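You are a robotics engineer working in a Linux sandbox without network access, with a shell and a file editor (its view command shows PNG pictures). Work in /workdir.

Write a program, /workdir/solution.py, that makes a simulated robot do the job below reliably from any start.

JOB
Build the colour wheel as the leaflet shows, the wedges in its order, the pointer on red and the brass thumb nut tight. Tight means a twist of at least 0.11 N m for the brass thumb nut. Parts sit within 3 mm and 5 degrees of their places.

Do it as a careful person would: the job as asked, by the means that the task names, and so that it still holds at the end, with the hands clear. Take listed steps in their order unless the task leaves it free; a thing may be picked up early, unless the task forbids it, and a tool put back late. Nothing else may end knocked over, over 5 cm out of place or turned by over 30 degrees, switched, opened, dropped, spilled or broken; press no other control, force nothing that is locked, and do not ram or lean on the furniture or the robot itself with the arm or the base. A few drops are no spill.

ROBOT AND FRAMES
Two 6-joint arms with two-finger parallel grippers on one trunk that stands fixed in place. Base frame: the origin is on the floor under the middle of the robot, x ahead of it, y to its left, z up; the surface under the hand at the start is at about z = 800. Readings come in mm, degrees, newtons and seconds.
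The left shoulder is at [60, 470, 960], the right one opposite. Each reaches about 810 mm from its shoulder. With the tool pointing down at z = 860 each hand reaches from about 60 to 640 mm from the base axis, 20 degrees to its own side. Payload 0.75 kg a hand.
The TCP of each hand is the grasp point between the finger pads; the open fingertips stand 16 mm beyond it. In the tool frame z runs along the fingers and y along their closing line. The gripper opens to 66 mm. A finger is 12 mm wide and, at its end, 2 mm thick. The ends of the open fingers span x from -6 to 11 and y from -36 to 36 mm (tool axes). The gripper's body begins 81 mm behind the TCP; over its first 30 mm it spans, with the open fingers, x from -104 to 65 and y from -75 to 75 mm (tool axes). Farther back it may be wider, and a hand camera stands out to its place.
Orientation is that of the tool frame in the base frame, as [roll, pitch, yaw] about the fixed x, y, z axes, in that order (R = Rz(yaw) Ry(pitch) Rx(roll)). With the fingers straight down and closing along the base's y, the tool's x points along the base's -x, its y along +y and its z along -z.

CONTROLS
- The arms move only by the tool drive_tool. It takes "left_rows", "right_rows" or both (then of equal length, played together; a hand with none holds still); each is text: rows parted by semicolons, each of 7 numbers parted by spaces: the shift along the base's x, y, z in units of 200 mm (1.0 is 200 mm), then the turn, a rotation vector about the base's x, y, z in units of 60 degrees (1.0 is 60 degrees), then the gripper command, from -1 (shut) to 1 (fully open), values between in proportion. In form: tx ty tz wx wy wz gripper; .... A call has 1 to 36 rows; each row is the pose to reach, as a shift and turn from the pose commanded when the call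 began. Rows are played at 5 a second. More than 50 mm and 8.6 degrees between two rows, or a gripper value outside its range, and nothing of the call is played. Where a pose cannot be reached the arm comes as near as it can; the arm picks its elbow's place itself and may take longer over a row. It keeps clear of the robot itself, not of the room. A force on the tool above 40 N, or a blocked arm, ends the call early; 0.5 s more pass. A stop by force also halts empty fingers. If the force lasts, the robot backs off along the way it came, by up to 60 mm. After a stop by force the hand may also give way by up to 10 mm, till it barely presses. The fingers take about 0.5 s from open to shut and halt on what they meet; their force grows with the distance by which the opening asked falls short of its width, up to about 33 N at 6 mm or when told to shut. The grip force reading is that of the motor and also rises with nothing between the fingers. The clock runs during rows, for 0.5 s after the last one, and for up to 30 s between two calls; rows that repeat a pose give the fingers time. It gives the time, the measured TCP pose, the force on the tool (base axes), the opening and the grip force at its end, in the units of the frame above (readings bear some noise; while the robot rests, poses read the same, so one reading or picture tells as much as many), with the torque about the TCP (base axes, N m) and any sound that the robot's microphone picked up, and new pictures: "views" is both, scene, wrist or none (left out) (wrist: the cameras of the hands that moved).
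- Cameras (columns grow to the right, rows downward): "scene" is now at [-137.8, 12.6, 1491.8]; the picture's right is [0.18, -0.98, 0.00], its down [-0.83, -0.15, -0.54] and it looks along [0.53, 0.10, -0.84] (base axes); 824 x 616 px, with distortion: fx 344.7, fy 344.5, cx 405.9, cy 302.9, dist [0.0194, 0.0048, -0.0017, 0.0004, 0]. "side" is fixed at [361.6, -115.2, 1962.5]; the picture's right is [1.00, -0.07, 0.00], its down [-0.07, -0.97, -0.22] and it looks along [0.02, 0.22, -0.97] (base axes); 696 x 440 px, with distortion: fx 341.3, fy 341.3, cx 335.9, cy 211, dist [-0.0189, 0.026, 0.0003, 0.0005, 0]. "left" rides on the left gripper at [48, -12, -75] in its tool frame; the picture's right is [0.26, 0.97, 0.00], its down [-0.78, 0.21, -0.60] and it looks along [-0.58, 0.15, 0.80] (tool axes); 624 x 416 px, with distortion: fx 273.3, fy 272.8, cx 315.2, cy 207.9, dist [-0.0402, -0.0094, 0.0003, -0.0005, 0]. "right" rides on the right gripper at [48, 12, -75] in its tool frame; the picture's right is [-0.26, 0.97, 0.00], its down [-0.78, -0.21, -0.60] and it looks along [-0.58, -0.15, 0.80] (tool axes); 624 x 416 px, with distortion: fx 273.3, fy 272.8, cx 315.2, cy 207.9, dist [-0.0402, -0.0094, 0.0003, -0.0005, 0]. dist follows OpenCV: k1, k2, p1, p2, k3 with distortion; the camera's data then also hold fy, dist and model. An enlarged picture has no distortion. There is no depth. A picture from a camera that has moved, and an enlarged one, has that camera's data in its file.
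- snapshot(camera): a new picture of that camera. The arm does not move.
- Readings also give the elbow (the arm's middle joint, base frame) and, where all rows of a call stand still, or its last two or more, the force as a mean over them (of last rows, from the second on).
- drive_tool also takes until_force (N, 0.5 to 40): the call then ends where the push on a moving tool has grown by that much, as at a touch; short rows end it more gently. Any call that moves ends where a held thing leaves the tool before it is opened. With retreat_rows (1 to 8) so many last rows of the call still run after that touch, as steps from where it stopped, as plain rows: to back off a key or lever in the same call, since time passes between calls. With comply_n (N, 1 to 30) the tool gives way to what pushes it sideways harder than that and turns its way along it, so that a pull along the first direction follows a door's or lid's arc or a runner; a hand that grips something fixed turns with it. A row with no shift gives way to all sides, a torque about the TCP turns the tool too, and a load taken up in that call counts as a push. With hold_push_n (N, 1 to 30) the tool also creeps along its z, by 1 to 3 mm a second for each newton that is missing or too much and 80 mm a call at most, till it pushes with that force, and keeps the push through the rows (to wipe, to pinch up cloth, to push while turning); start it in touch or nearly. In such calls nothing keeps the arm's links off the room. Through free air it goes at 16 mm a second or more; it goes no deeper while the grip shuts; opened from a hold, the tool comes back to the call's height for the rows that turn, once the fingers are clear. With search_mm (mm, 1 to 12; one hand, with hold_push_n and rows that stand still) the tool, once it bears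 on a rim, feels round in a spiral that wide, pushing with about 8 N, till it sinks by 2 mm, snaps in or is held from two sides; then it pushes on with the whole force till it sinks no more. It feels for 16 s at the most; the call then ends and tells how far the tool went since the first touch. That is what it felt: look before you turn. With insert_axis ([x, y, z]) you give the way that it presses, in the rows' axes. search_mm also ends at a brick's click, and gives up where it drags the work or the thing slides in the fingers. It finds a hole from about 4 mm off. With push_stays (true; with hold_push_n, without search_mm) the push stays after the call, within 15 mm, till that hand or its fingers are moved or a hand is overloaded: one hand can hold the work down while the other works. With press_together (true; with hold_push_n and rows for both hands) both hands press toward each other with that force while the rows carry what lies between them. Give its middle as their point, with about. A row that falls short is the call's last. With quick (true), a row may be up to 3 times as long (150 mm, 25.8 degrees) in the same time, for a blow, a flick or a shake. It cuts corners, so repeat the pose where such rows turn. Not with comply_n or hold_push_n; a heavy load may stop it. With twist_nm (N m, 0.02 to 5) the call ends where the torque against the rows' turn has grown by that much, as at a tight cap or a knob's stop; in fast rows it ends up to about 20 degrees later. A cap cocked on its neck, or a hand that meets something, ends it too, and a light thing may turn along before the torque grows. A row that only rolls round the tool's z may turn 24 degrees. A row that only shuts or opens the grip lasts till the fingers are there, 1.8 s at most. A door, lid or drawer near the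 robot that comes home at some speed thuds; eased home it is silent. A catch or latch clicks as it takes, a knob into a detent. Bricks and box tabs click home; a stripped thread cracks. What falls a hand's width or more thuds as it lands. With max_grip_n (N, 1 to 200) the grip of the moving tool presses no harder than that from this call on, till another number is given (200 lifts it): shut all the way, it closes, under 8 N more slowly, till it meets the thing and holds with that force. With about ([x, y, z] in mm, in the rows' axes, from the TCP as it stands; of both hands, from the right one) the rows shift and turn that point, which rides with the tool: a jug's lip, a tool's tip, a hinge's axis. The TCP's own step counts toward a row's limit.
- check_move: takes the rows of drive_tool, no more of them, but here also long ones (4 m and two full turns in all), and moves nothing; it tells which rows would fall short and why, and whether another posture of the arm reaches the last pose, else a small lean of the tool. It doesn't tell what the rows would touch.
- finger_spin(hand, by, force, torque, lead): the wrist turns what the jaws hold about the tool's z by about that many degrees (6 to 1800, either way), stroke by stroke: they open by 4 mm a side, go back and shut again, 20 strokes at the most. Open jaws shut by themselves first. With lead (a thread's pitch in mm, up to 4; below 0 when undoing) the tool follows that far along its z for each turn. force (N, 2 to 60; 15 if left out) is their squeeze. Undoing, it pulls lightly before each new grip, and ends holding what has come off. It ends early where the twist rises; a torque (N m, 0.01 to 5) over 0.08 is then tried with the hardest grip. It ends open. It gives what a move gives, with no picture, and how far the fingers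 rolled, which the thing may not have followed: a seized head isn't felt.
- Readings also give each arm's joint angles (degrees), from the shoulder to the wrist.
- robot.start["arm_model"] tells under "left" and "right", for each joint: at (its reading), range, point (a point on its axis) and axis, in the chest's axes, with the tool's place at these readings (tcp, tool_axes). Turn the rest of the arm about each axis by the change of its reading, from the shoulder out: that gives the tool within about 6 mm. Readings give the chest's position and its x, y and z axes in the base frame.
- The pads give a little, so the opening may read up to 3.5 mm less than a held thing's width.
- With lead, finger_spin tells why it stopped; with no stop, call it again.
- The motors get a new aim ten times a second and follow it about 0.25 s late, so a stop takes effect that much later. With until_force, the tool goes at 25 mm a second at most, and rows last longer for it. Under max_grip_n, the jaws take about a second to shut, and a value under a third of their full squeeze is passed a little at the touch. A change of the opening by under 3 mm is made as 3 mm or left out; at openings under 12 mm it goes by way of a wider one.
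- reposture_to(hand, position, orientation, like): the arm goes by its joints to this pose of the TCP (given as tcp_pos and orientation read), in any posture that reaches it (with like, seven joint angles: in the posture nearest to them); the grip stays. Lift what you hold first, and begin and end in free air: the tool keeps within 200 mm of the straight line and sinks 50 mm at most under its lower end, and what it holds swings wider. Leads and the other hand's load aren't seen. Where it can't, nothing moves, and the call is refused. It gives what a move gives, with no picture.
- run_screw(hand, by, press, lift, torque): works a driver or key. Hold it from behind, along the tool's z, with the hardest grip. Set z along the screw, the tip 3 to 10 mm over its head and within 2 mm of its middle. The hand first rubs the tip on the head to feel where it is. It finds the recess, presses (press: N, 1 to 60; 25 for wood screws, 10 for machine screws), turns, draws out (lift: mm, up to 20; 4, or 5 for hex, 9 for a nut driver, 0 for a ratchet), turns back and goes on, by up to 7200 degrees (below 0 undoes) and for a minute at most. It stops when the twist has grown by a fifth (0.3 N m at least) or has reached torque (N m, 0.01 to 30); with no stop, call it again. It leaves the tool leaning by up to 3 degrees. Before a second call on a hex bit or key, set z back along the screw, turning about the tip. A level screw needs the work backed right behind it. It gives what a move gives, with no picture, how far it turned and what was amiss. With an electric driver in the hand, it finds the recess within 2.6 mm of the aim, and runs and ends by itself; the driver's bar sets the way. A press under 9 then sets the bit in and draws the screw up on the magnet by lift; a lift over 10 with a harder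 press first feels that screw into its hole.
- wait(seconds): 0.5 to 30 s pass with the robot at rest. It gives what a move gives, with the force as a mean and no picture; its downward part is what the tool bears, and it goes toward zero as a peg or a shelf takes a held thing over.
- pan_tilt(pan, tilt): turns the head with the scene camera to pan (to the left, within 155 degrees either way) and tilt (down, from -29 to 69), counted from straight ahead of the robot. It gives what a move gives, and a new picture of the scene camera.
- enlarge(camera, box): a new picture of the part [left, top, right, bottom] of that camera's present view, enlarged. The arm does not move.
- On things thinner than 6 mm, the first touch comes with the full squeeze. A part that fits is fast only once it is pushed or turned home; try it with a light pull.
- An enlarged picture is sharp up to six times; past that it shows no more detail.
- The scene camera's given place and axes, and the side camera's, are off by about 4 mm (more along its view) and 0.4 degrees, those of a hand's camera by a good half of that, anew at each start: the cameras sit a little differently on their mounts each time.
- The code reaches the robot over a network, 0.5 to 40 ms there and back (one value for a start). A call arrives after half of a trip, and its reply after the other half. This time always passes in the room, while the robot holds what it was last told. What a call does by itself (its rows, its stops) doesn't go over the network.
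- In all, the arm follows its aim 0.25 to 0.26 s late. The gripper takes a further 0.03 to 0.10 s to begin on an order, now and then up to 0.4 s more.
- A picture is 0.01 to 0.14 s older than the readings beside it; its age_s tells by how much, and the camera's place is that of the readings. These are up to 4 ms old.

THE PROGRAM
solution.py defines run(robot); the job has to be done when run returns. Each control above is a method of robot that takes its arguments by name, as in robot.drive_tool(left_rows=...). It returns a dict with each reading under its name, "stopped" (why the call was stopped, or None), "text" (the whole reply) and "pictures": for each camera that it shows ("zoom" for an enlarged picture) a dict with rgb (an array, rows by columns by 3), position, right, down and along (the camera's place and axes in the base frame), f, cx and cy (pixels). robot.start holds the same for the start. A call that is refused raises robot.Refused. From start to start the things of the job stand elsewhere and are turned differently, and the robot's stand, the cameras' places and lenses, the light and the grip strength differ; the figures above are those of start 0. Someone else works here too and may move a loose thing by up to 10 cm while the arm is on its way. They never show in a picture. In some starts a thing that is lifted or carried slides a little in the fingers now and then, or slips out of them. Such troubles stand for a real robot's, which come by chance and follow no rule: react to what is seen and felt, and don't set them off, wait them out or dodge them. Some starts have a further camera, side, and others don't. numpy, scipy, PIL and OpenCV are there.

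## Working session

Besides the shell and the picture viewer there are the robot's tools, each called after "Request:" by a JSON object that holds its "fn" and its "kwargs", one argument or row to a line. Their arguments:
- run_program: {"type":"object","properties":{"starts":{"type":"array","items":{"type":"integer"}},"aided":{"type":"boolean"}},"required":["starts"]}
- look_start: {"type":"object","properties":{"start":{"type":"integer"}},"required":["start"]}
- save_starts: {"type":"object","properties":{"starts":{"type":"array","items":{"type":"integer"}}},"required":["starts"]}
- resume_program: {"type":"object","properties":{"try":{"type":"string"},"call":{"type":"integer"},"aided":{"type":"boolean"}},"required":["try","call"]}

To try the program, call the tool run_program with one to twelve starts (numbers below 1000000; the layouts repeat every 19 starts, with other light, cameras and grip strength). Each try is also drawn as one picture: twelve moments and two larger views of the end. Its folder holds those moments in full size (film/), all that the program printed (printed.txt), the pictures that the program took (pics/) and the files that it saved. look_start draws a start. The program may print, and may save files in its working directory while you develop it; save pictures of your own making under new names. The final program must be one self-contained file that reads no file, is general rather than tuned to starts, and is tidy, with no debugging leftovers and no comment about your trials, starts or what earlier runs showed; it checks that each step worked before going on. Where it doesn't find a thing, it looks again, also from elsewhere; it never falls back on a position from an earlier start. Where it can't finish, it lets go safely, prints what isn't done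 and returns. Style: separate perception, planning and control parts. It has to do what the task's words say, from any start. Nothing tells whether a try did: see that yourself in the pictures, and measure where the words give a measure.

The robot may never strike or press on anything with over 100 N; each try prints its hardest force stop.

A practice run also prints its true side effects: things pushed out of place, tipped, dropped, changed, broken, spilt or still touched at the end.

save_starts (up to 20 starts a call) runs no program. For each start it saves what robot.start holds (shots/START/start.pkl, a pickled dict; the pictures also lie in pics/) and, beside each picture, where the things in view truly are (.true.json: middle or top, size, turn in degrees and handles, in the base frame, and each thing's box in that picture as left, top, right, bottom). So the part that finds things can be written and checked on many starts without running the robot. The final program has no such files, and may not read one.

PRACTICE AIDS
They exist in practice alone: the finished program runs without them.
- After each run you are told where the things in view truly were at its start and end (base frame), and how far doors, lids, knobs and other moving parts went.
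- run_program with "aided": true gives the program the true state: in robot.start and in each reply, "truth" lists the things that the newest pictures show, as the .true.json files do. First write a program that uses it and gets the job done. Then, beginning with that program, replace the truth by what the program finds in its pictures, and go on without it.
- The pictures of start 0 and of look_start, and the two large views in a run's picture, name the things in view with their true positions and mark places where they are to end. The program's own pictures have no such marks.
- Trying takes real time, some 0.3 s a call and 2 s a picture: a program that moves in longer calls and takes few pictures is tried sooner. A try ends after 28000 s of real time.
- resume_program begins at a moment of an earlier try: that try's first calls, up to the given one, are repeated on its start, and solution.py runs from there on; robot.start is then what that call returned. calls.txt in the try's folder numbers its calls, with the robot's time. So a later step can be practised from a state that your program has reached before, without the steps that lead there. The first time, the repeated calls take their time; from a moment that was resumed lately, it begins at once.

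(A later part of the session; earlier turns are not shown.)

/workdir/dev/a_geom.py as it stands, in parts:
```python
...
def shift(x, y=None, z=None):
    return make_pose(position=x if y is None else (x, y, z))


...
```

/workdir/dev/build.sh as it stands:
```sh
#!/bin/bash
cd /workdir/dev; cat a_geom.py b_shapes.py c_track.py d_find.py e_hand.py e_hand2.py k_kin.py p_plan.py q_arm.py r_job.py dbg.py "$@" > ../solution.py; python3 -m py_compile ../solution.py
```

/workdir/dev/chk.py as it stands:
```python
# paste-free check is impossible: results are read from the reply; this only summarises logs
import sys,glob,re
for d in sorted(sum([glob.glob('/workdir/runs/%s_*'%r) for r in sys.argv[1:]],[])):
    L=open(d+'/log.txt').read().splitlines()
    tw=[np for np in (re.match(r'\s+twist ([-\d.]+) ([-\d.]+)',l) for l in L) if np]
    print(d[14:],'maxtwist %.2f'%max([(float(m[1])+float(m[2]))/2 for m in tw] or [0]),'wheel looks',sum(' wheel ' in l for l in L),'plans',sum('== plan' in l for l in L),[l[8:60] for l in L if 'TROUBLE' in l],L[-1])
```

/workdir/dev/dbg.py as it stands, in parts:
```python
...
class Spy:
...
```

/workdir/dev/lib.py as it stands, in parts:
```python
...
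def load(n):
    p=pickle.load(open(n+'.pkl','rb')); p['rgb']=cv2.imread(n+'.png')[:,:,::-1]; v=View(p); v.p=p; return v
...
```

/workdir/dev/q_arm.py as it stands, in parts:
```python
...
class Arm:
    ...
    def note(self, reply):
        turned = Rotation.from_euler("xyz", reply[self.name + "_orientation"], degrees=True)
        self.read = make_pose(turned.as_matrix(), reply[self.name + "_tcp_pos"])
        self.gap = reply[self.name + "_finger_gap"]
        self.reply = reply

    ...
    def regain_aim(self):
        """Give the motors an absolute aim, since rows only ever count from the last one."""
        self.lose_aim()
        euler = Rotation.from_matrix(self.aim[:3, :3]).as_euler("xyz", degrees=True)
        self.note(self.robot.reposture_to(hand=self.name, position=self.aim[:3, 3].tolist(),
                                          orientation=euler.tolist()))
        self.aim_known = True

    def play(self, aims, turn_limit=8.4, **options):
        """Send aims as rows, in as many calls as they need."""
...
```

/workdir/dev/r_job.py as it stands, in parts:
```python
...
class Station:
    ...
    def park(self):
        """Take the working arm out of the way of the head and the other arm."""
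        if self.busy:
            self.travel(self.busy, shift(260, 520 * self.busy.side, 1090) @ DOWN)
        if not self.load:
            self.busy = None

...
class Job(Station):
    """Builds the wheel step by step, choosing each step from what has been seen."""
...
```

```bash
cd /workdir/dev; python3 chk.py 032 | cut -c1-60; cd ../runs; cut -c1-150 032_start126/log.txt | grep -v -e '^survey' -e neighbour -e '^board' -e TRUE -e 'SEAT \(red\|orange\|yellow\|green\|teal\|blue\|purple\|pink\)' | awk '/plan pointer/{f=1} f' | grep -v '^   at' | head -190
```

```text
032_start114 maxtwist 0.26 wheel looks 6 plans 26 [] END und
032_start116 maxtwist 0.27 wheel looks 6 plans 29 [] END und
032_start117 maxtwist 0.35 wheel looks 11 plans 30 [] END un
032_start119 maxtwist 0.31 wheel looks 6 plans 30 ['the left
032_start120 maxtwist 0.26 wheel looks 6 plans 26 [] END und
032_start121 maxtwist 0.26 wheel looks 8 plans 25 ['the righ
032_start122 maxtwist 0.27 wheel looks 14 plans 36 ['the gre
032_start123 maxtwist 0.31 wheel looks 7 plans 30 [] END und
032_start124 maxtwist 0.36 wheel looks 11 plans 41 ['the rig
032_start125 maxtwist 0.36 wheel looks 20 plans 38 ['the lef
032_start126 maxtwist 0.32 wheel looks 28 plans 34 ['the lef
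032_start127 maxtwist 0.39 wheel looks 8 plans 35 ['the blue
== plan pointer right 4.3 take lean 5 gap 36 seat
145 part pointer 0.66/0.66 [ 584.8 -296.9  816.8] tilt 11.7 [ 4.3 -1.3  2. ] [-3.2  0.6  0.7]
146 part pointer 0.66/0.66 [ 584.7 -296.5  815.6] tilt 11.7 [-0.1  0.4 -1.2] [-0.5 -0.  -0.2]
   shut 17.0 18.0 22.7
147 held 0.72/0.72 36 [24.5 -0.4 10.9] [-2.6 -0.4 -1.7] [-0.2 -0.7 -0.7] gap 17.0
CHECKPOINT 365 place t 669.9 cpu 64
== plan pointer right 2.0  spot [ 500.8 -337.3  814. ] tilt 0
CHECKPOINT 370 <lambda> t 683.8 cpu 65
== plan pointer right 0.0 take lean 0 gap 36 seat
148 part pointer 0.83/0.83 [ 503.1 -337.1  817. ] tilt 4.2 [2.3 0.2 3. ] [ 4.2  0.2 -1.2]
149 part pointer 0.82/0.82 [ 504.1 -336.6  817.1] tilt 5.4 [1.  0.5 0.1] [ 1.2 -0.8 -0.1]
   shut 17.0 18.0 23.7
150 held 0.86/0.86 43 [28.4 -0.3 13.5] [ 1.3 -0.3  0.9] [ 0.5 -2.1 -1.1] gap 17.0
CHECKPOINT 381 place t 697.3 cpu 66
== plan pointer right 0.0  seat
151 held 0.65/0.65 32 [28.4 -0.3 12.9] [ 0.   0.1 -0.6] [0.1 0.5 0.3] gap 17.0
152 tray r 0.72 173 [-2.3  0.6 -1.1] [-0.2 -0.6 -0.9] t 706.3
153 held 0.76/0.76 38 [28.4 -0.3 13. ] [-0.  -0.   0.2] [-0.  -0.2  0.1] gap 17.0
154 tray r 0.71 168 [0.9 0.4 0.4] [-0.5 -0.6 -0.2] t 712.4
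155 tray r 0.65 262 [-0.4 -0.  -0. ] [ 0.2 -0.2  0.1] t 730.0
156 SEAT pointer 0.90/0.90 off 2.9 [ 1.  -0.7  2.8] [-0.5  0.2 -1.7]
CHECKPOINT 402 <lambda> t 730.0 cpu 70
== plan nut left 4.1 take lean 12 gap 46 spot [382.1  43.1 821.8] tilt 15
157 part nut 0.86/0.86 [586.9 165.9 819.3] tilt 27.6 [ 4.1  3.2 -1. ] [ 1.1  4.2 -0.3]
158 part nut 0.85/0.81 [586.7 166.9 819.3] tilt 27.9 [-0.1  1.   0. ] [-0.   0.3  0.3]
   shut 26.2 28.0 23.4
159 held 0.88/0.88 64 [1.7 0.7 7.5] [-1.3  0.7 -3.4] [-0.4  0.4  0.3] gap 26.2
CHECKPOINT 414 place t 757.0 cpu 72
== plan nut left 3.6  spot [382.1  43.1 821.8] tilt 15
CHECKPOINT 419 <lambda> t 768.4 cpu 72
== plan nut right 1.9 take lean 12 gap 46 seat
160 part nut 0.82/0.74 [384.2  44.5 823.2] tilt 1.6 [2.1 1.4 3.2] [ 0.8  1.4 60. ]
161 part nut 0.86/0.84 [385.3  44.5 823.5] tilt 1.6 [1.1 0.  0.3] [ 1.6  0.1 60. ]
   shut 26.2 28.0 22.7
162 held 0.85/0.81 49 [ 0.2 -0.3  8.5] [-2.2 -0.3 -1.1] [-2.3 -0.9  0.4] gap 26.6
CHECKPOINT 431 place t 793.4 cpu 75
== plan nut right 0.3  seat
163 held 0.85/0.83 50 [ 0.6 -0.2  8. ] [ 0.4  0.1 -0.5] [-0.7  0.3  0.1] gap 26.2
164 tray r 0.57 198 [1.4 0.4 2.1] [0.4 1.1 0.7] t 796.6
165 held 0.83/0.83 49 [ 0.6 -0.2  7.9] [ 0.   0.  -0.1] [ 0.2 -0.6 -0. ] gap 26.2
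166 tray r 0.56 187 [0.1 0.1 0.8] [-0.1  0.2 -0. ] t 805.0
CHECKPOINT 460 tighten t 836.5 cpu 77
167 tray r 0.66 324 [-0.6 -0.2 -2.1] [ 0.  -1.1 -0.3] t 847.2
168 tray r 0.67 331 [-0.5 -0.  -0.1] [ 0.   0.1 -0.1] t 849.0
169 SEAT nut 0.87/0.87 off 0.4 [ 0.9 -0.3  9.5] [-0.1  0.2  1.5]
   nut start q6 -155 lean 2.0 Tw 0.02 Fz 12.9 gap 24.0 [456.1 -52.  880.8]
170 tray r 0.64 284 [0.5 0.4 0.1] [-0.1  0.2 -0.4] t 876.6
171 SEAT nut 0.81/0.81 off 0.5 [ 1.  -0.3  9.2] [-0.2  0.4  1.9]
   nut start q6 -155 lean 0.9 Tw 0.01 Fz 16.1 gap 24.0 [454.  -52.8 880.3]
172 tray r 0.62 276 [-0.3 -0.2 -0.3] [-0.2  0.3 -0. ] t 903.3
173 SEAT nut 0.81/0.81 off 0.4 [ 1.3 -0.1  9.1] [-0.2  0.4  1.9]
   nut start q6 -155 lean 2.3 Tw 0.04 Fz 12.7 gap 24.0 [455.  -52.5 880.6]
174 tray r 0.64 270 [0.1 0.2 0.1] [0.  0.2 0.2] t 929.0
175 SEAT nut 0.82/0.82 off 0.5 [ 1.5 -0.2  9.3] [-0.2  0.4  1.7]
   nut start q6 -155 lean 1.1 Tw 0.02 Fz 15.4 gap 24.0 [455.5 -52.  880.5]
176 tray r 0.67 279 [-0.2 -0.2  0.1] [-0.1  0.2  0.3] t 954.2
177 SEAT nut 0.82/0.82 off 0.5 [ 1.5 -0.2  9.2] [-0.1  0.4  1.4]
   nut start q6 -155 lean 1.1 Tw 0.01 Fz 15.4 gap 24.0 [455.2 -52.9 880.7]
178 tray r 0.65 270 [ 0.1 -0.1  0. ] [-0.1  0.1 -0. ] t 979.6
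179 SEAT nut 0.80/0.80 off 0.6 [ 1.4 -0.3  9.4] [-0.1  0.5  1.4]
   nut start q6 -155 lean 1.4 Tw 0.00 Fz 16.2 gap 24.0 [455.6 -52.5 880.7]
180 tray r 0.62 258 [ 0.  -0.1 -0.1] [-0.2  0.2 -0.2] t 1005.2
181 SEAT nut 0.84/0.84 off 0.6 [ 1.3 -0.4  9.3] [-0.1  0.4  1.7]
   nut start q6 -155 lean 2.5 Tw 0.00 Fz 3.4 gap 24.0 [457.7 -52.  880.5]
182 tray r 0.68 264 [-0.1 -0.2 -0.1] [-0.1  0.4  0.3] t 1030.9
183 SEAT nut 0.80/0.80 off 0.8 [ 1.7 -0.4  9.2] [-0.   0.6  1.4]
   nut start q6 -155 lean 2.3 Tw 0.02 Fz 9.5 gap 24.3 [456.1 -52.4 880.8]
184 tray r 0.65 270 [ 0.1  0.1 -0.2] [-0.1  0.1 -0.2] t 1057.5
185 SEAT nut 0.85/0.84 off 0.8 [ 1.7 -0.4  9.2] [-0.2  0.4  1.5]
   nut start q6 -155 lean 2.1 Tw 0.03 Fz 4.0 gap 24.0 [457.4 -52.  880.8]
186 tray r 0.67 285 [0.1 0.2 0. ] [-0.2  0.1  0.1] t 1083.4
187 SEAT nut 0.83/0.81 off 0.7 [ 1.7 -0.3  9.3] [-0.   0.5  1.4]
   nut start q6 -155 lean 2.2 Tw -0.03 Fz 10.1 gap 24.0 [455.5 -52.2 880.4]
188 tray r 0.65 272 [-0.3  0.1 -0. ] [-0.2  0.1 -0.1] t 1109.7
189 SEAT nut 0.83/0.83 off 0.6 [ 1.7 -0.2  9.3] [-0.1  0.6  1.6]
   nut start q6 -155 lean 1.3 Tw -0.04 Fz 13.1 gap 28.8 [456.  -52.2 875.4]
190 tray r 0.66 260 [0.1 0.1 0.2] [-0.2  0.2  0. ] t 1135.3
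191 SEAT nut 0.83/0.83 off 0.5 [ 1.7 -0.1  9.4] [-0.1  0.7  1.5]
   nut start q6 -155 lean 1.2 Tw -0.01 Fz 11.2 gap 24.0 [453.7 -53.6 880.6]
192 tray r 0.66 273 [ 0.2 -0.6 -0.1] [-0.1  0.2 -0. ] t 1160.7
193 SEAT nut 0.84/0.84 off 0.6 [ 1.7 -0.2  9.3] [-0.1  0.5  1.5]
   nut start q6 -155 lean 3.7 Tw 0.01 Fz 11.8 gap 25.0 [462.5 -48.6 888.7]
   STOP 761 drive_tool stopped in row 5 (right hand): the held thing left the tool; the commanded pose is now the measured one
TROUBLE the right arm stopped early: stopped in row 5 (right hand): the held thing left the tool; the commanded pose is now the measured one
CHECKPOINT 761 recover t 1184.9 cpu 89
194 wheel 0.53 441 [457.4 -37.7 819.1] yaw -4.0
195 wheel 0.53 440 [457.4 -37.7 819.1] yaw -4.0
196 wheel 0.53 440 [457.5 -37.7 819. ] yaw -4.0
197 wheel 0.52 435 [457.7 -37.6 818.9] yaw -4.0
198 wheel 0.53 440 [457.4 -37.7 819.2] yaw -4.0
199 wheel 0.53 442 [457.5 -37.7 819. ] yaw -4.1
208 SEAT pointer 0.81/0.81 off 1.1 [-0.7  0.1  0. ] [ 0.6 -1.  11.1]
209 SEAT nut 0.87/0.87 off 0.6 [-0.6  0.6  8.3] [ 0.  -0.6  4.1]
CHECKPOINT 778 align_pointer t 1194.9 cpu 100
210 tray r 0.67 457 [-1.2  0.4 -0.1] [-0.2 -0.4 -1.3] t 1213.1
211 tray r 0.67 378 [ 0.  -2.5 -4.3] [ 0.4  0.5 -0.1] t 1220.3
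212 tray r 0.57 329 [-0.   0.1 -1.3] [ 0.6 -0.3  0.1] t 1237.7
213 SEAT pointer 0.61/0.61 off 1.0 [0.8 0.  0.2] [-0.9 -0.3  2.7]
CHECKPOINT 793 tighten t 1237.7 cpu 104
214 tray r 0.65 304 [-1.1  1.3  5. ] [-0.8 -0.3  0.3] t 1244.0
215 tray r 0.66 309 [0.1 0.2 0.1] [-0.   0.1 -0. ] t 1245.5
216 SEAT nut 0.83/0.83 off 0.5 [0.3 0.5 9.7] [-0.5 -0.3  4.1]
   nut start q6 -155 lean 3.5 Tw 0.03 Fz 11.5 gap 26.6 [454.6 -38.4 894.3]
   nut end q6 154 lean 2.7 Tw -0.05 Fz -0.9 gap 26.6 [457.4 -43.8 891.4]
217 tray r 0.63 283 [ 0.5 -3.9 -0.2] [-0.3  0.  -4.1] t 1264.6
218 SEAT nut 0.85/0.85 off 0.5 [0.1 0.4 8.5] [-0.5 -0.3  8.2]
   nut start q6 -155 lean 2.6 Tw 0.04 Fz 4.0 gap 27.2 [456.3 -42.2 890.3]
   nut end q6 154 lean 2.3 Tw -0.03 Fz 4.5 gap 26.6 [457.  -43.3 888.6]
219 tray r 0.59 264 [-1.2 -1.6 -0.3] [-0.2  0.1  0.1] t 1280.4
220 SEAT nut 0.77/0.77 off 0.5 [-0.   0.5  7.8] [-0.3 -0.4  8.1]
   nut start q6 -155 lean 2.3 Tw 0.01 Fz 3.3 gap 27.2 [453.9 -44.2 891.2]
   nut end q6 154 lean 1.7 Tw -0.04 Fz -3.9 gap 26.6 [455.1 -45.8 889.2]
221 tray r 0.58 268 [-2.  -1.8 -0.1] [-0.4  0.1 -0.3] t 1297.5
222 SEAT nut 0.73/0.73 off 0.3 [0.2 0.3 6.6] [-0.3 -0.6  8.3]
   nut start q6 -155 lean 1.6 Tw 0.03 Fz 0.1 gap 27.2 [454.9 -44.9 889.8]
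   nut end q6 154 lean 1.4 Tw -0.01 Fz 1.6 gap 26.9 [455.3 -44.6 888.1]
223 tray r 0.61 277 [-0.   0.1 -0.2] [-0.5  0.1 -0.7] t 1315.5
224 SEAT nut 0.79/0.79 off 0.4 [0.4 0.5 5.5] [-0.4 -0.4  9. ]
   nut start q6 -155 lean 1.5 Tw 0.00 Fz 0.2 gap 27.2 [455.3 -44.4 889.2]
   nut end q6 154 lean 1.0 Tw -0.07 Fz -0.7 gap 27.2 [455.2 -44.6 885.3]
225 tray r 0.62 276 [ 0.  0. -0.] [-0.6  0.   0.3] t 1336.8
226 SEAT nut 0.76/0.76 off 0.6 [0.4 0.7 4.5] [-0.5 -0.5  8.8]
   nut start q6 -155 lean 1.9 Tw -0.01 Fz 4.3 gap 27.2 [454.5 -44.7 892.6]
   nut end q6 154 lean 1.7 Tw -0.02 Fz 8.3 gap 26.6 [455.1 -44.8 888.4]
227 tray r 0.62 279 [ 0.1 -0.1  0.1] [-0.3  0.  -0.4] t 1358.2
228 SEAT nut 0.76/0.76 off 0.6 [-0.1  0.7  3.3] [-0.4 -0.6  9.2]
   nut start q6 -155 lean 0.9 Tw 0.03 Fz 1.4 gap 27.2 [453.9 -44.8 887.2]
   STOP 876 drive_tool stopped in row 10 (right hand): the torque grew by the amount asked; the commanded pose is now the measured one
   nut end q6 22 lean 1.1 Tw 0.24 Fz 7.8 gap 26.9 [454.9 -44.5 884.3]
229 tray r 0.67 338 [ 0.5 -1.4  0.7] [0.3 0.1 1.8] t 1377.3
230 SEAT nut 0.86/0.84 off 0.8 [-0.4  0.7  2.7] [0.2 0.2 7.4]
   twist 0.102 0.070 lag 0.38 Fz 10.8 gap 26.6 [455.9 -41.9 889.6]
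   twist 0.097 0.049 lag 0.21 Fz 11.8 gap 26.6 [456.2 -41.8 889.4]
   twist 0.180 0.163 lag 0.92 Fz 9.5 gap 26.6 [456.2 -41.7 889.2]
   twist 0.219 0.227 lag 0.90 Fz 12.8 gap 26.2 [456.4 -41.7 889. ]
   twist 0.264 0.246 lag 0.78 Fz 13.3 gap 26.2 [456.5 -41.8 889. ]
   twist 0.303 0.333 lag 1.31 Fz 10.6 gap 26.2 [456.6 -41.9 888.9]
CHECKPOINT 910 inspect t 1406.7 cpu 111
231 wheel 0.55 474 [452.2 -45.6 820.8] yaw -8.9
232 wheel 0.55 468 [452.5 -45.5 820.4] yaw -8.9
233 wheel 0.55 472 [452.3 -45.6 820.7] yaw -8.9
242 SEAT pointer 0.82/0.82 off 1.6 [-0.3  0.5  0.3] [-0.6 -1.8  1.9]
243 SEAT nut 0.89/0.88 off 0.7 [-2.5  0.5  2.8] [ 0.1 -0.6  8.9]
END undone [] cpu 117
```

```bash
cd /workdir/runs; cut -c1-150 032_start126/log.txt | awk '/CHECKPOINT 431/{f=1} f' | head -75; sed -n 455,500p 032_start126/calls.txt | tr '\n' ';'; echo; cut -c1-150 032_start125/log.txt | grep -v -e '^survey' -e neighbour -e '^board' -e TRUE -e 'SEAT \(red\|orange\|yellow\|green\|teal\|blue\|purple\|pink\)' | awk '/plan nut/{f=1} f' | grep -e 'nut start' -e 'nut end' -e CHECK -e TROUBLE
```

```text
CHECKPOINT 431 place t 793.4 cpu 75
== plan nut right 0.3  seat
163 held 0.85/0.83 50 [ 0.6 -0.2  8. ] [ 0.4  0.1 -0.5] [-0.7  0.3  0.1] gap 26.2
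164 tray r 0.57 198 [1.4 0.4 2.1] [0.4 1.1 0.7] t 796.6
   at [ 0.3 -1.4 -1.4] [-0.1  0.5 -0.1] F [-7.1, -7.6, -5.9]
165 held 0.83/0.83 49 [ 0.6 -0.2  7.9] [ 0.   0.  -0.1] [ 0.2 -0.6 -0. ] gap 26.2
166 tray r 0.56 187 [0.1 0.1 0.8] [-0.1  0.2 -0. ] t 805.0
   at [ 0.4 -2.  -1. ] [-0.9  0.5 -0.3] F [8.2, 8.6, -0.9]
   at [2.9 0.3 9.8] [ 0.3 -0.8  0.1] F [16.4, 12.7, 5.3]
   at [4.3 1.3 8.2] [ 0.3 -1.1  0.1] F [13.2, 10.5, 16.6]
   at [4.7 1.1 8.5] [ 0.7 -1.3  0.2] F [10.7, 7.5, 1.1]
   at [5.8 0.8 8.1] [ 0.4 -1.1 -0.1] F [1.3, -1.3, 9.9]
   at [3.9 2.1 8.5] [ 0.6 -1.1  0.1] F [17.7, 17.4, 4.5]
   at [1.8 4.5 8.1] [ 0.7 -1.   0.3] F [-3.0, -0.3, 10.4]
   at [-1.2  6.4  8. ] [ 0.9 -0.7  0.6] F [-2.7, 1.4, 8.7]
   at [-4.3  4.5  1.2] [-0.2  0.1  0.6] F [-3.4, 2.7, 7.5]
CHECKPOINT 460 tighten t 836.5 cpu 77
167 tray r 0.66 324 [-0.6 -0.2 -2.1] [ 0.  -1.1 -0.3] t 847.2
168 tray r 0.67 331 [-0.5 -0.  -0.1] [ 0.   0.1 -0.1] t 849.0
169 SEAT nut 0.87/0.87 off 0.4 [ 0.9 -0.3  9.5] [-0.1  0.2  1.5]
   at [ -1.4  -1.9 -17.2] [-0.1 -0.6  0.1] F [-3.1, -2.8, -1.7]
   at [ 7.1  5.9 11.5] [ 3.2 -2.6  0.5] F [-10.0, -10.6, -1.4]
   at [ 0.9  1.8 -8.5] [ 0.5 -0.6 -0. ] F [-4.7, -5.6, -0.9]
   nut start q6 -155 lean 2.0 Tw 0.02 Fz 12.9 gap 24.0 [456.1 -52.  880.8]
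170 tray r 0.64 284 [0.5 0.4 0.1] [-0.1  0.2 -0.4] t 876.6
171 SEAT nut 0.81/0.81 off 0.5 [ 1.  -0.3  9.2] [-0.2  0.4  1.9]
   at [ -0.7  -1.6 -13.9] [ 0.1  0.5 -0.2] F [-14.4, -14.4, -4.1]
   at [ 0.1  0.6 -9.8] [ 0.3 -0.1 -0.3] F [-4.7, -6.1, -1.7]
   at [ -0.4  -0.9 -10.9] [-0.4 -0.2  0.1] F [-14.5, -15.8, -4.0]
   nut start q6 -155 lean 0.9 Tw 0.01 Fz 16.1 gap 24.0 [454.  -52.8 880.3]
172 tray r 0.62 276 [-0.3 -0.2 -0.3] [-0.2  0.3 -0. ] t 903.3
173 SEAT nut 0.81/0.81 off 0.4 [ 1.3 -0.1  9.1] [-0.2  0.4  1.9]
   at [ 0.7  0.  -6.7] [ 0.1 -0.1  0.1] F [-19.2, -18.8, -2.9]
   at [ 1.5  1.3 -8.3] [ 0.1 -0.7 -0.3] F [6.1, 7.0, 2.0]
   at [ 1.9  0.6 -9.7] [ 1.1 -1.1 -0.4] F [12.7, 14.0, -1.0]
   nut start q6 -155 lean 2.3 Tw 0.04 Fz 12.7 gap 24.0 [455.  -52.5 880.6]
174 tray r 0.64 270 [0.1 0.2 0.1] [0.  0.2 0.2] t 929.0
175 SEAT nut 0.82/0.82 off 0.5 [ 1.5 -0.2  9.3] [-0.2  0.4  1.7]
   at [  0.4  -0.7 -12. ] [-0.1  0.3 -0.1] F [-11.4, -12.4, -4.4]
   at [ 1.4  1.4 -7.4] [ 1.1 -1.1  0. ] F [0.0, -0.4, -3.5]
   at [  0.6  -0.4 -10.9] [ 0.1 -0.1 -0.1] F [-15.0, -16.0, -3.8]
   nut start q6 -155 lean 1.1 Tw 0.02 Fz 15.4 gap 24.0 [455.5 -52.  880.5]
176 tray r 0.67 279 [-0.2 -0.2  0.1] [-0.1  0.2  0.3] t 954.2
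177 SEAT nut 0.82/0.82 off 0.5 [ 1.5 -0.2  9.2] [-0.1  0.4  1.4]
   at [  1.1   1.3 -10. ] [ 0.5 -0.1 -0.1] F [7.0, 7.8, 1.1]
   at [ 1.3  1.5 -6.3] [ 0.7 -1.   0.1] F [9.1, 9.6, -2.7]
   at [ 0.5 -0.7 -9.9] [-0.1 -0.1  0. ] F [-17.1, -16.9, -3.7]
   nut start q6 -155 lean 1.1 Tw 0.01 Fz 15.4 gap 24.0 [455.2 -52.9 880.7]
178 tray r 0.65 270 [ 0.1 -0.1  0. ] [-0.1  0.1 -0. ] t 979.6
179 SEAT nut 0.80/0.80 off 0.6 [ 1.4 -0.3  9.4] [-0.1  0.5  1.4]
   at [ -0.2  -1.2 -14.2] [-0.1  0.3 -0.1] F [-12.3, -12.4, -4.2]
   at [  0.2   0.6 -10.9] [ 0.7 -0.6  0.1] F [3.3, 3.4, -4.7]
   at [  0.5  -0.1 -11.4] [-0.1 -0.4 -0.2] F [-11.0, -12.0, -2.6]
   nut start q6 -155 lean 1.4 Tw 0.00 Fz 16.2 gap 24.0 [455.6 -52.5 880.7]
180 tray r 0.62 258 [ 0.  -0.1 -0.1] [-0.2  0.2 -0.2] t 1005.2
181 SEAT nut 0.84/0.84 off 0.6 [ 1.3 -0.4  9.3] [-0.1  0.4  1.7]
   at [  1.8  -0.1 -10.8] [ 0.2 -0.5 -0.4] F [-10.5, -9.5, -1.3]
   at [ 1.   1.1 -8.5] [ 0.2 -0.5 -0.1] F [0.5, 1.0, 1.5]
   at [ 1.5  0.3 -6.5] [ 0.8 -0.8 -0.2] F [7.0, 7.3, -2.2]
   nut start q6 -155 lean 2.5 Tw 0.00 Fz 3.4 gap 24.0 [457.7 -52.  880.5]
182 tray r 0.68 264 [-0.1 -0.2 -0.1] [-0.1  0.4  0.3] t 1030.9
183 SEAT nut 0.80/0.80 off 0.8 [ 1.7 -0.4  9.2] [-0.   0.6  1.4]
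   at [  0.   -0.8 -10.2] [-0. -0.  0.] F [-14.3, -14.2, -3.4]
   at [ 1.3  0.3 -7. ] [ 0.  -0.5  0. ] F [-5.5, -7.1, -1.0]
   at [ 1.2  0.2 -7.1] [ 0.4 -0.7 -0.3] F [-3.6, -3.3, -6.2]
   nut start q6 -155 lean 2.3 Tw 0.02 Fz 9.5 gap 24.3 [456.1 -52.4 880.8]
184 tray r 0.65 270 [ 0.1  0.1 -0.2] [-0.1  0.1 -0.2] t 1057.5
185 SEAT nut 0.85/0.84 off 0.8 [ 1.7 -0.4  9.2] [-0.2  0.4  1.5]
   at [  0.1  -0.6 -11.1] [-0.  -0.2 -0.2] F [-13.1, -13.8, -3.1]
   at [ 1.5  0.3 -6.6] [ 0.1 -0.4 -0.1] F [-19.2, -20.2, -4.1]
   at [ 0.9 -0.1 -8.2] [ 0.7 -0.6 -0.2] F [-6.1, -5.7, -5.6]
   nut start q6 -155 lean 2.1 Tw 0.03 Fz 4.0 gap 24.0 [457.4 -52.  880.8]
186 tray r 0.67 285 [0.1 0.2 0. ] [-0.2  0.1  0.1] t 1083.4
187 SEAT nut 0.83/0.81 off 0.7 [ 1.7 -0.3  9.3] [-0.   0.5  1.4]
   at [ -0.2  -1.5 -13.2] [-0.2 -0.1 -0. ] F [-12.1, -11.2, -3.1]
455 824.8 s drive_tool;456 826.7 s drive_tool;457 833.2 s drive_tool;458 834.0 s drive_tool;459 835.1 s drive_tool;460 836.5 s drive_tool;461 844.2 s drive_tool;462 846.3 s drive_tool;463 847.2 s drive_tool;464 847.2 s snapshot;465 849.0 s drive_tool;466 849.0 s snapshot;467 849.8 s enlarge;468 852.4 s drive_tool;469 853.5 s drive_tool;470 854.7 s drive_tool;471 855.8 s drive_tool;472 856.9 s drive_tool;473 859.0 s drive_tool;474 860.1 s drive_tool;475 861.3 s drive_tool;476 862.4 s drive_tool;477 863.5 s drive_tool;478 865.6 s drive_tool;479 866.7 s drive_tool;480 867.9 s drive_tool;481 869.0 s drive_tool;482 870.1 s drive_tool;483 871.4 s drive_tool;484 872.7 s drive_tool;485 873.4 s drive_tool;486 874.5 s drive_tool;487 875.9 s drive_tool;488 876.6 s drive_tool;489 876.6 s snapshot;490 877.4 s enlarge;491 879.6 s drive_tool;492 880.7 s drive_tool;493 881.8 s drive_tool;494 883.0 s drive_tool;495 884.1 s drive_tool;496 886.0 s drive_tool;497 887.1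 s drive_tool;498 888.2 s drive_tool;499 889.4 s drive_tool;500 890.5 s drive_tool;
CHECKPOINT 371 place t 694.1 cpu 40
TROUBLE the left arm stopped early: stopped in row 18 (left hand): the held thing left the tool; the commanded pose is now the measured one
CHECKPOINT 372 recover t 699.0 cpu 40
CHECKPOINT 389 <lambda> t 708.4 cpu 55
CHECKPOINT 398 place t 743.7 cpu 57
CHECKPOINT 404 <lambda> t 761.2 cpu 58
CHECKPOINT 416 place t 788.1 cpu 59
CHECKPOINT 443 tighten t 832.4 cpu 62
   nut start q6 -155 lean 2.5 Tw -0.00 Fz 10.7 gap 26.9 [ 476.3 -124.3  892.9]
   nut end q6 154 lean 2.1 Tw -0.00 Fz 6.8 gap 26.6 [ 475.  -123.5  884. ]
   nut start q6 -155 lean 2.0 Tw 0.03 Fz 5.6 gap 25.3 [ 481.7 -120.9  891.8]
   nut end q6 -72 lean 1.1 Tw 0.05 Fz -0.1 gap 24.6 [ 479.  -127.1  890.9]
   nut start q6 -155 lean 0.8 Tw -0.01 Fz -0.7 gap 27.2 [ 475.1 -119.6  891.7]
   nut end q6 154 lean 0.6 Tw -0.02 Fz 0.8 gap 26.6 [ 475.5 -119.5  890.9]
   nut start q6 -155 lean 0.1 Tw -0.02 Fz -2.0 gap 27.2 [ 474.2 -119.9  890.6]
   nut end q6 154 lean 0.4 Tw -0.08 Fz 5.5 gap 27.2 [ 474.7 -121.6  889.7]
   nut start q6 -155 lean 0.2 Tw 0.00 Fz 0.3 gap 27.2 [ 473.8 -121.   891.4]
   nut end q6 154 lean 0.3 Tw -0.03 Fz 4.4 gap 27.2 [ 474.5 -121.7  890.3]
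   nut start q6 -155 lean 0.2 Tw -0.01 Fz -1.5 gap 26.6 [ 473.1 -121.2  890.7]
   nut end q6 155 lean 0.2 Tw -0.07 Fz 3.0 gap 26.6 [ 473.6 -121.4  889.9]
   nut start q6 -155 lean 0.5 Tw 0.02 Fz -0.6 gap 27.2 [ 471.2 -121.7  889.5]
   nut end q6 154 lean 1.0 Tw -0.09 Fz 4.2 gap 26.6 [ 471.2 -122.8  888. ]
   nut start q6 -155 lean 0.1 Tw 0.01 Fz -0.2 gap 27.2 [ 470.3 -121.9  890.5]
   nut end q6 43 lean 0.2 Tw 0.20 Fz 1.3 gap 26.9 [ 472.4 -122.   889.9]
CHECKPOINT 564 inspect t 1015.0 cpu 71
CHECKPOINT 570 align_pointer t 1020.2 cpu 77
CHECKPOINT 596 align_pointer t 1077.2 cpu 82
CHECKPOINT 609 tighten t 1098.8 cpu 84
   nut start q6 -155 lean 0.6 Tw -0.03 Fz 3.0 gap 27.2 [ 467.5 -122.8  891.4]
   nut end q6 -17 lean 0.5 Tw 0.19 Fz 0.2 gap 26.6 [ 468.1 -123.3  891.2]
CHECKPOINT 639 inspect t 1137.8 cpu 86
CHECKPOINT 645 align_pointer t 1142.9 cpu 92
CHECKPOINT 671 tighten t 1200.0 cpu 97
   nut start q6 -155 lean 0.4 Tw -0.04 Fz 4.5 gap 27.2 [ 466.8 -123.7  888.9]
   nut end q6 -16 lean 0.4 Tw 0.19 Fz 0.1 gap 26.9 [ 467.8 -125.1  888.8]
CHECKPOINT 704 inspect t 1242.2 cpu 100
```

```bash
cd /workdir/runs; python3 - <<'E'
import pickle,glob,numpy as np
np.set_printoptions(precision=2,suppress=True,linewidth=200)
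for f in sorted(glob.glob('032_start126/ck_*.pkl'),key=lambda s:int(s.split('_')[-1][:-4])):
    st=pickle.load(open(f,'rb')); a=st['arms'][1]
    print(f.split('_')[-1],st['busy'],a['lag_trim'][0],a['lag_trim'][1],a['aim_known'])
E
grep '^   at' 032_start126/log.txt | cut -c1-70 | sed -n 1,110p | awk 'NR%2==0' | head -60
```

```text
0.pkl None [0. 0. 0. 0. 0. 0.] [0. 0. 0. 0. 0. 0.] False
22.pkl None [-0.08 -0.04  0.06  0.    0.09 -0.07] [-0.03  0.05  0.    0.01 -0.04 -0.06] True
34.pkl right [-0.09 -0.13  0.08  0.09  0.05 -0.05] [ 0.07  0.11  0.    0.04 -0.06  0.08] True
49.pkl right [-0.04 -0.22  0.4   0.2   0.15 -0.05] [ 0.03  0.03  0.08  0.01 -0.18 -0.01] True
58.pkl right [-0.04 -0.13  0.13  0.12  0.01  0.05] [ 0.04 -0.03 -0.02 -0.12 -0.15 -0.01] True
71.pkl right [-0.03 -0.13  0.07 -0.07  0.01  0.11] [ 0.03 -0.   -0.15 -0.22 -0.16  0.14] True
81.pkl left [ 0.11  0.04 -0.08 -0.01  0.01  0.19] [ 0.03 -0.   -0.15 -0.22  0.01  0.14] True
86.pkl left [ 0.11  0.04 -0.08 -0.01  0.01  0.19] [ 0.03 -0.   -0.15 -0.22  0.01  0.14] True
98.pkl right [ 0.05 -0.04  0.02  0.08 -0.01  0.08] [ 0.03 -0.13 -0.15 -0.14  0.    0.14] True
110.pkl right [ 0.02  0.03 -0.15 -0.2   0.1  -0.07] [ 0.07  0.07 -0.17 -0.06  0.1   0.07] True
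118.pkl right [ 0.02  0.11 -0.24 -0.12  0.04 -0.03] [ 0.07  0.05 -0.16 -0.03  0.15  0.11] True
135.pkl right [-0.05  0.23 -0.44  0.01  0.25  0.1 ] [ 0.06  0.3  -0.36  0.02  0.42  0.16] True
144.pkl left [ 0.14  0.09 -0.24  0.    0.25  0.17] [ 0.06  0.3  -0.36  0.02  0.22  0.16] True
155.pkl None [ 0.14  0.09 -0.24  0.    0.25  0.17] [ 0.06  0.3  -0.36  0.02  0.22  0.16] True
163.pkl left [ 0.14  0.09 -0.24  0.    0.25  0.17] [ 0.06  0.3  -0.36  0.02  0.22  0.16] True
176.pkl left [ 0.14  0.09 -0.24  0.    0.25  0.17] [ 0.06  0.3  -0.36  0.02  0.22  0.16] True
187.pkl right [ 0.03 -0.38  0.15  0.2  -0.19 -0.23] [-0.02 -0.1  -0.16  0.42  0.13 -0.04] True
202.pkl right [ 0.03 -0.6   0.35 -0.4  -0.72 -0.03] [ 0.35 -0.3   0.35  0.42 -0.27  0.31] True
211.pkl left [ 0.22 -0.6   0.24 -0.4  -0.72  0.12] [ 0.35 -0.49  0.35  0.22 -0.18  0.31] True
225.pkl left [ 0.22 -0.6   0.24 -0.4  -0.72  0.12] [ 0.35 -0.49  0.35  0.22 -0.18  0.31] True
237.pkl right [-0.08 -0.54 -0.16  0.   -0.32 -0.47] [ 0.06 -0.28  0.35  0.56  0.4   0.11] True
243.pkl right [-0.08 -0.34 -0.36  0.04 -0.12 -0.27] [ 0.1  -0.08  0.15  0.36  0.6  -0.01] True
252.pkl left [ 0.08 -0.34 -0.25 -0.05 -0.12 -0.24] [ 0.1  -0.28  0.15  0.36  0.4  -0.01] True
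268.pkl left [ 0.08 -0.34 -0.25 -0.05 -0.12 -0.24] [ 0.1  -0.28  0.15  0.36  0.4  -0.01] True
274.pkl None [ 0.08 -0.34 -0.25 -0.05 -0.12 -0.24] [ 0.1  -0.28  0.15  0.36  0.4  -0.01] True
289.pkl None [ 0.07 -0.52  0.06 -0.18 -0.32  0.01] [ 0.26 -0.6   0.35 -0.02 -0.07  0.07] True
294.pkl None [ 0.07 -0.52  0.06 -0.18 -0.32  0.01] [ 0.26 -0.6   0.35 -0.02 -0.07  0.07] True
303.pkl left [ 0.07 -0.52  0.06 -0.18 -0.32  0.01] [ 0.26 -0.6   0.35 -0.02 -0.07  0.07] True
304.pkl left [ 0.07 -0.52  0.06 -0.18 -0.32  0.01] [ 0.26 -0.6   0.35 -0.02 -0.07  0.07] True
321.pkl None [ 0.07 -0.52  0.06 -0.18 -0.32  0.01] [ 0.26 -0.6   0.35 -0.02 -0.07  0.07] True
331.pkl left [ 0.07 -0.52  0.06 -0.18 -0.32  0.01] [ 0.26 -0.6   0.35 -0.02 -0.07  0.07] True
352.pkl left [ 0.07 -0.52  0.06 -0.18 -0.32  0.01] [ 0.26 -0.6   0.35 -0.02 -0.07  0.07] True
365.pkl right [ 0.07 -0.6   0.46  0.02 -0.72 -0.39] [-0.03 -0.6   0.55  0.55 -0.67 -0.13] True
370.pkl right [ 0.23 -0.6   0.62 -0.18 -0.52 -0.39] [-0.03 -0.6   0.46  0.35 -0.59  0.27] True
381.pkl right [ 0.33 -0.6   0.74 -0.72 -0.34 -0.19] [ 0.42 -0.6   0.38  0.15 -0.46  0.72] True
402.pkl right [-0.41 -0.18  0.14 -0.32 -0.14 -0.72] [0.02 0.11 0.18 0.72 0.72 0.32] True
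414.pkl left [-0.26 -0.38  0.03 -0.32 -0.14 -0.72] [0.02 0.11 0.18 0.52 0.52 0.15] True
419.pkl left [-0.26 -0.38  0.03 -0.32 -0.14 -0.72] [0.02 0.11 0.18 0.52 0.52 0.15] True
431.pkl right [-0.22 -0.58  0.63 -0.12 -0.72 -0.72] [-0.04 -0.31  0.18  0.72  0.12 -0.05] True
460.pkl right [-0.3  -0.6   0.7   0.08 -0.72 -0.72] [-0.07 -0.6   0.58  0.72 -0.48 -0.42] True
761.pkl right [-0.19  0.6  -0.9   0.72 -0.32 -0.26] [-0.23  0.6  -0.02  0.72  0.72 -0.29] False
778.pkl None [-0.18  0.44 -0.7   0.72 -0.32 -0.15] [-0.23  0.6  -0.02  0.52  0.52 -0.29] True
793.pkl right [-0.15  0.15 -0.31 -0.04 -0.15  0.11] [ 0.01  0.16 -0.16  0.15  0.17 -0.17] True
910.pkl right [-0.12 -0.09  0.16  0.06 -0.15 -0.05] [-0.   -0.    0.27 -0.04 -0.25 -0.08] True
   at [-0.7  0.6 -1.3] [-0.1  0.2  0.1] F [23.6, 18.4, -0.3]
   at [-1.1 -1.   1.3] [-0.1  0.1  0.1] F [-17.0, -13.9, 3.4]
   at [ 0.4 -0.9  3.4] [0.2 0.  0.1] F [-23.1, -16.5, 1.6]
   at [-0.6  0.2  0. ] [-0.2  0.1  0.3] F [3.3, 3.5, 3.9]
   at [-0.8 -0.2  0.7] [ 0.1 -0.1 -0. ] F [-2.1, -1.2, 5.3]
   at [2.6 0.4 5.4] [ 0.1 -0.9  0.2] F [-8.0, -6.4, 5.8]
   at [0.6 0.7 0.4] [ 0.2 -0.3  0. ] F [-8.2, -15.7, 0.2]
   at [-0.4  0.9 -0. ] [0.2 0.1 0.1] F [-8.1, -9.0, 1.4]
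   at [-1.  -2.5 -1. ] [-0.5  0.  -0.3] F [-13.4, -18.1, 0.4]
   at [0.6 0.8 0.8] [ 0.1 -0.2 -0. ] F [3.4, 1.6, 4.5]
   at [ 0.1 -0.3 -0.8] [-0.2  0.2 -0.3] F [-6.3, -6.2, 1.3]
   at [-1.8 -1.4 -0.6] [-0.5  0.3  0.1] F [-12.9, -10.9, 1.6]
   at [-0.9 -0.  -0.1] [ 0.   0.2 -0.1] F [1.9, -2.8, 3.5]
   at [-0.7  0.4 -0.1] [ 0.3 -0.  -0. ] F [15.0, -16.0, -2.1]
   at [-0.9  0.2  1.3] [ 0.2  0.3 -0.2] F [-4.1, 5.9, 4.0]
   at [-1.2 -0.8  2.8] [ 0.1 -0.3 -0.3] F [10.8, -12.8, -1.1]
   at [0.6 0.3 0.7] [0.2 0.5 0.5] F [16.0, 18.9, -2.1]
   at [0.7 1.8 3.4] [ 0.3  0.2 -0.1] F [6.7, 7.8, 14.1]
   at [-1.1  0.9  1.1] [-0.   0.6  0.2] F [-16.4, -20.9, -0.3]
   at [-0.1 -1.   2.2] [-0.4 -0.  -0. ] F [-11.3, 17.0, -1.4]
   at [-0.7  0.5  0.2] [ 0.1 -0.3 -0. ] F [-6.2, 9.6, 5.2]
   at [0.8 0.5 1.1] [0.2 0.  0.1] F [11.7, -15.5, -1.8]
   at [ 1.  -0.6  2.2] [-0.1 -0.2  0. ] F [-3.6, 4.2, 3.3]
   at [ 0.5 -0.2 -0.6] [-0.1  0.4 -0. ] F [14.0, -17.2, -1.9]
   at [ 0.7  1.4 -0.3] [ 0.2 -0.1  0. ] F [-3.4, 5.0, 1.5]
   at [0.9 0.2 0.3] [0.  0.5 0. ] F [6.7, 5.1, 5.5]
   at [-0.8 -0.7 -1.8] [-0.1  0.1 -0.1] F [2.7, -0.1, 4.0]
   at [ 0.6 -0.2  2.2] [-0.8 -0.4  0. ] F [8.7, -12.7, -1.4]
   at [-1.5  2.4 -4.7] [ 0.8  0.6 -0. ] F [2.9, -4.7, 3.0]
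   at [-1.6  1.8 -2.3] [0.5 0.3 0. ] F [-5.5, 7.7, 2.2]
   at [-1.6  1.9 -2.4] [ 0.5  0.3 -0.1] F [0.8, -2.9, 4.2]
   at [-4.4 -2.9 -1.9] [-1.7  1.9 -0.1] F [15.0, 5.3, 0.7]
   at [ 0.2  1.  -0.7] [ 0.4 -0.9  0. ] F [3.6, 4.8, 2.9]
   at [-0.1 -2.3 -5.4] [-0.5 -0.3  0.3] F [2.2, 2.1, 3.3]
   at [ 0.5 -0.5  1.7] [-0.2 -0.4 -0.5] F [-14.4, -14.2, 3.7]
   at [ 0.3 -2.1  0.2] [-1.3  0.6  0.3] F [8.4, 9.1, 13.7]
   at [ 0.4 -2.  -1. ] [-0.9  0.5 -0.3] F [8.2, 8.6, -0.9]
   at [4.3 1.3 8.2] [ 0.3 -1.1  0.1] F [13.2, 10.5, 16.6]
   at [5.8 0.8 8.1] [ 0.4 -1.1 -0.1] F [1.3, -1.3, 9.9]
   at [1.8 4.5 8.1] [ 0.7 -1.   0.3] F [-3.0, -0.3, 10.4]
   at [-4.3  4.5  1.2] [-0.2  0.1  0.6] F [-3.4, 2.7, 7.5]
   at [ 7.1  5.9 11.5] [ 3.2 -2.6  0.5] F [-10.0, -10.6, -1.4]
   at [ -0.7  -1.6 -13.9] [ 0.1  0.5 -0.2] F [-14.4, -14.4, -4.1]
   at [ -0.4  -0.9 -10.9] [-0.4 -0.2  0.1] F [-14.5, -15.8, -4.0]
   at [ 1.5  1.3 -8.3] [ 0.1 -0.7 -0.3] F [6.1, 7.0, 2.0]
   at [  0.4  -0.7 -12. ] [-0.1  0.3 -0.1] F [-11.4, -12.4, -4.4]
   at [  0.6  -0.4 -10.9] [ 0.1 -0.1 -0.1] F [-15.0, -16.0, -3.8]
   at [ 1.3  1.5 -6.3] [ 0.7 -1.   0.1] F [9.1, 9.6, -2.7]
   at [ -0.2  -1.2 -14.2] [-0.1  0.3 -0.1] F [-12.3, -12.4, -4.2]
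   at [  0.5  -0.1 -11.4] [-0.1 -0.4 -0.2] F [-11.0, -12.0, -2.6]
   at [ 1.   1.1 -8.5] [ 0.2 -0.5 -0.1] F [0.5, 1.0, 1.5]
   at [  0.   -0.8 -10.2] [-0. -0.  0.] F [-14.3, -14.2, -3.4]
   at [ 1.2  0.2 -7.1] [ 0.4 -0.7 -0.3] F [-3.6, -3.3, -6.2]
   at [ 1.5  0.3 -6.6] [ 0.1 -0.4 -0.1] F [-19.2, -20.2, -4.1]
   at [ -0.2  -1.5 -13.2] [-0.2 -0.1 -0. ] F [-12.1, -11.2, -3.1]
```

```bash
cd /workdir/dev; cat > x13.py <<'E'
def run(robot):
    job=Job(Spy(robot))
    for arm in job.arms:
        arm.regain_aim(); job.busy=arm; job.park()
    L,R=job.arms
    for i in range(3):
        r=robot.wait(seconds=1); print('before',r['right_tcp_pos'],r['right_orientation'])
        try: L.play([shift(0,0,30*(-1)**i)@L.aim],until_force=0.5)
        except Trouble as t: print(t)
        r=robot.wait(seconds=1); print('after ',r['right_tcp_pos'],r['right_orientation'])
        L.regain_aim()
    R.note(r); print(R.aim[:3,3])
    e=Rotation.from_matrix(R.aim[:3,:3]).as_euler('xyz',degrees=True)
    r=robot.reposture_to(hand='right',position=R.aim[:3,3].tolist(),orientation=e.tolist(),like=r['right_joint angles'])
    print('like',r['right_tcp_pos'],r['right_orientation'],r['clock'],r['right_joint angles']); print(r['text'])
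E
./build.sh x13.py
```

```text
(no output)
```

Request:
{"fn": "run_program", "kwargs": {
  "starts": [126],
  "aided": true
}}

```text
start 126: the program ran to its end; ended at 25 s after 17 calls; force stops 0; side effects: none; picture: runs/033_start126/film.png
truly, at the start (base frame, mm): colour wheel base middle [466.0, -30.0, 843.0], turned -90.0 degrees; red wedge middle [396.0, -295.0, 820.0], turned 32.0 degrees; orange wedge middle [372.0, 125.0, 820.0], turned -57.0 degrees; yellow wedge middle [384.0, 240.0, 820.0], turned 22.0 degrees; green wedge middle [452.0, -194.0, 820.0], turned 15.0 degrees; teal wedge middle [473.0, 182.0, 820.0], turned -20.0 degrees; blue wedge middle [403.0, -391.0, 820.0], turned 175.0 degrees; purple wedge middle [368.0, 353.0, 820.0], turned -20.0 degrees; pink wedge middle [582.0, -195.0, 820.0], turned -88.0 degrees; grey hub middle [558.0, 356.0, 823.0], turned -118.0 degrees; white pointer middle [588.0, -307.0, 812.0], turned 179.0 degrees; brass thumb nut middle [584.0, 173.0, 815.0], turned 159.0 degrees; colour wheel work board middle [466.0, -30.0, 804.0], turned -90.0 degrees
truly, at the end (base frame, mm): colour wheel base middle [466.0, -30.0, 843.0], turned -90.0 degrees; red wedge middle [396.0, -295.0, 820.0], turned 32.0 degrees; orange wedge middle [372.0, 125.0, 820.0], turned -57.0 degrees; yellow wedge middle [384.0, 240.0, 820.0], turned 22.0 degrees; green wedge middle [452.0, -194.0, 820.0], turned 15.0 degrees; teal wedge middle [473.0, 182.0, 820.0], turned -20.0 degrees; blue wedge middle [403.0, -391.0, 820.0], turned 175.0 degrees; purple wedge middle [368.0, 353.0, 820.0], turned -20.0 degrees; pink wedge middle [582.0, -195.0, 820.0], turned -88.0 degrees; grey hub middle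 [558.0, 356.0, 823.0], turned -118.0 degrees; white pointer middle [588.0, -307.0, 812.0], turned 179.0 degrees; brass thumb nut middle [584.0, 173.0, 815.0], turned 159.0 degrees
before [259.7, -519.5, 1089.9] [179.9, 0.1, -179.9]
the left arm stopped early: stopped in row 1 (left hand): the force on the tool changed by as much as was asked; the commanded pose now lies on the row's line, as far along as the tool got
after  [259.5, -519.6, 1090.2] [179.9, 0.1, -179.9]
before [259.5, -519.6, 1090.3] [179.9, 0.1, -180.0]
the left arm stopped early: stopped in row 1 (left hand): the force on the tool changed by as much as was asked; the commanded pose now lies on the row's line, as far along as the tool got
after  [259.4, -519.6, 1090.4] [179.9, 0.1, -180.0]
before [259.4, -519.6, 1090.5] [179.8, 0.1, -180.0]
the left arm stopped early: stopped in row 1 (left hand): the force on the tool changed by as much as was asked; the commanded pose now lies on the row's line, as far along as the tool got
after  [259.4, -519.6, 1090.5] [179.8, 0.1, -180.0]
[ 261.7 -520.6 1093.5]
like [259.4, -519.8, 1090.6] [179.8, 0.1, -179.9] 25.1 [-14.2, -28.7, 0.0, 111.3, 0.2, 97.4, -14.3]
clock: 25.1
left_tcp_pos: [259.1, 520.9, 1088.6]
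left_orientation: [-179.9, -0.3, 179.9]
left_ft_force: [0.6, -1.4, -1.8]
left_torque: [0.09, -0.04, 0.02]
left_finger_gap: 65.9
left_grip_force: 0.1
left_joint angles: [-14.3, -28.6, 0.0, 111.6, 0.0, 97.3, -14.4]
left_elbow: [-28.0, 447.1, 1251.8]
right_tcp_pos: [259.4, -519.8, 1090.6]
right_orientation: [179.8, 0.1, -179.9]
right_ft_force: [-5.2, 2.9, -5.2]
right_torque: [-0.09, -0.07, -0.02]
right_finger_gap: 65.9
right_grip_force: 0.0
right_joint angles: [-14.2, -28.7, 0.0, 111.3, 0.2, 97.4, -14.3]
right_elbow: [-28.9, -447.0, 1252.1]
chest position: [0.1, -0.0, 959.9]
chest axes: [[1.0, 0.0, 0.0], [0.0, 1.0, 0.0], [0.0, 0.0, 1.0]]
head pan, tilt: [0.7, 45.1]
```

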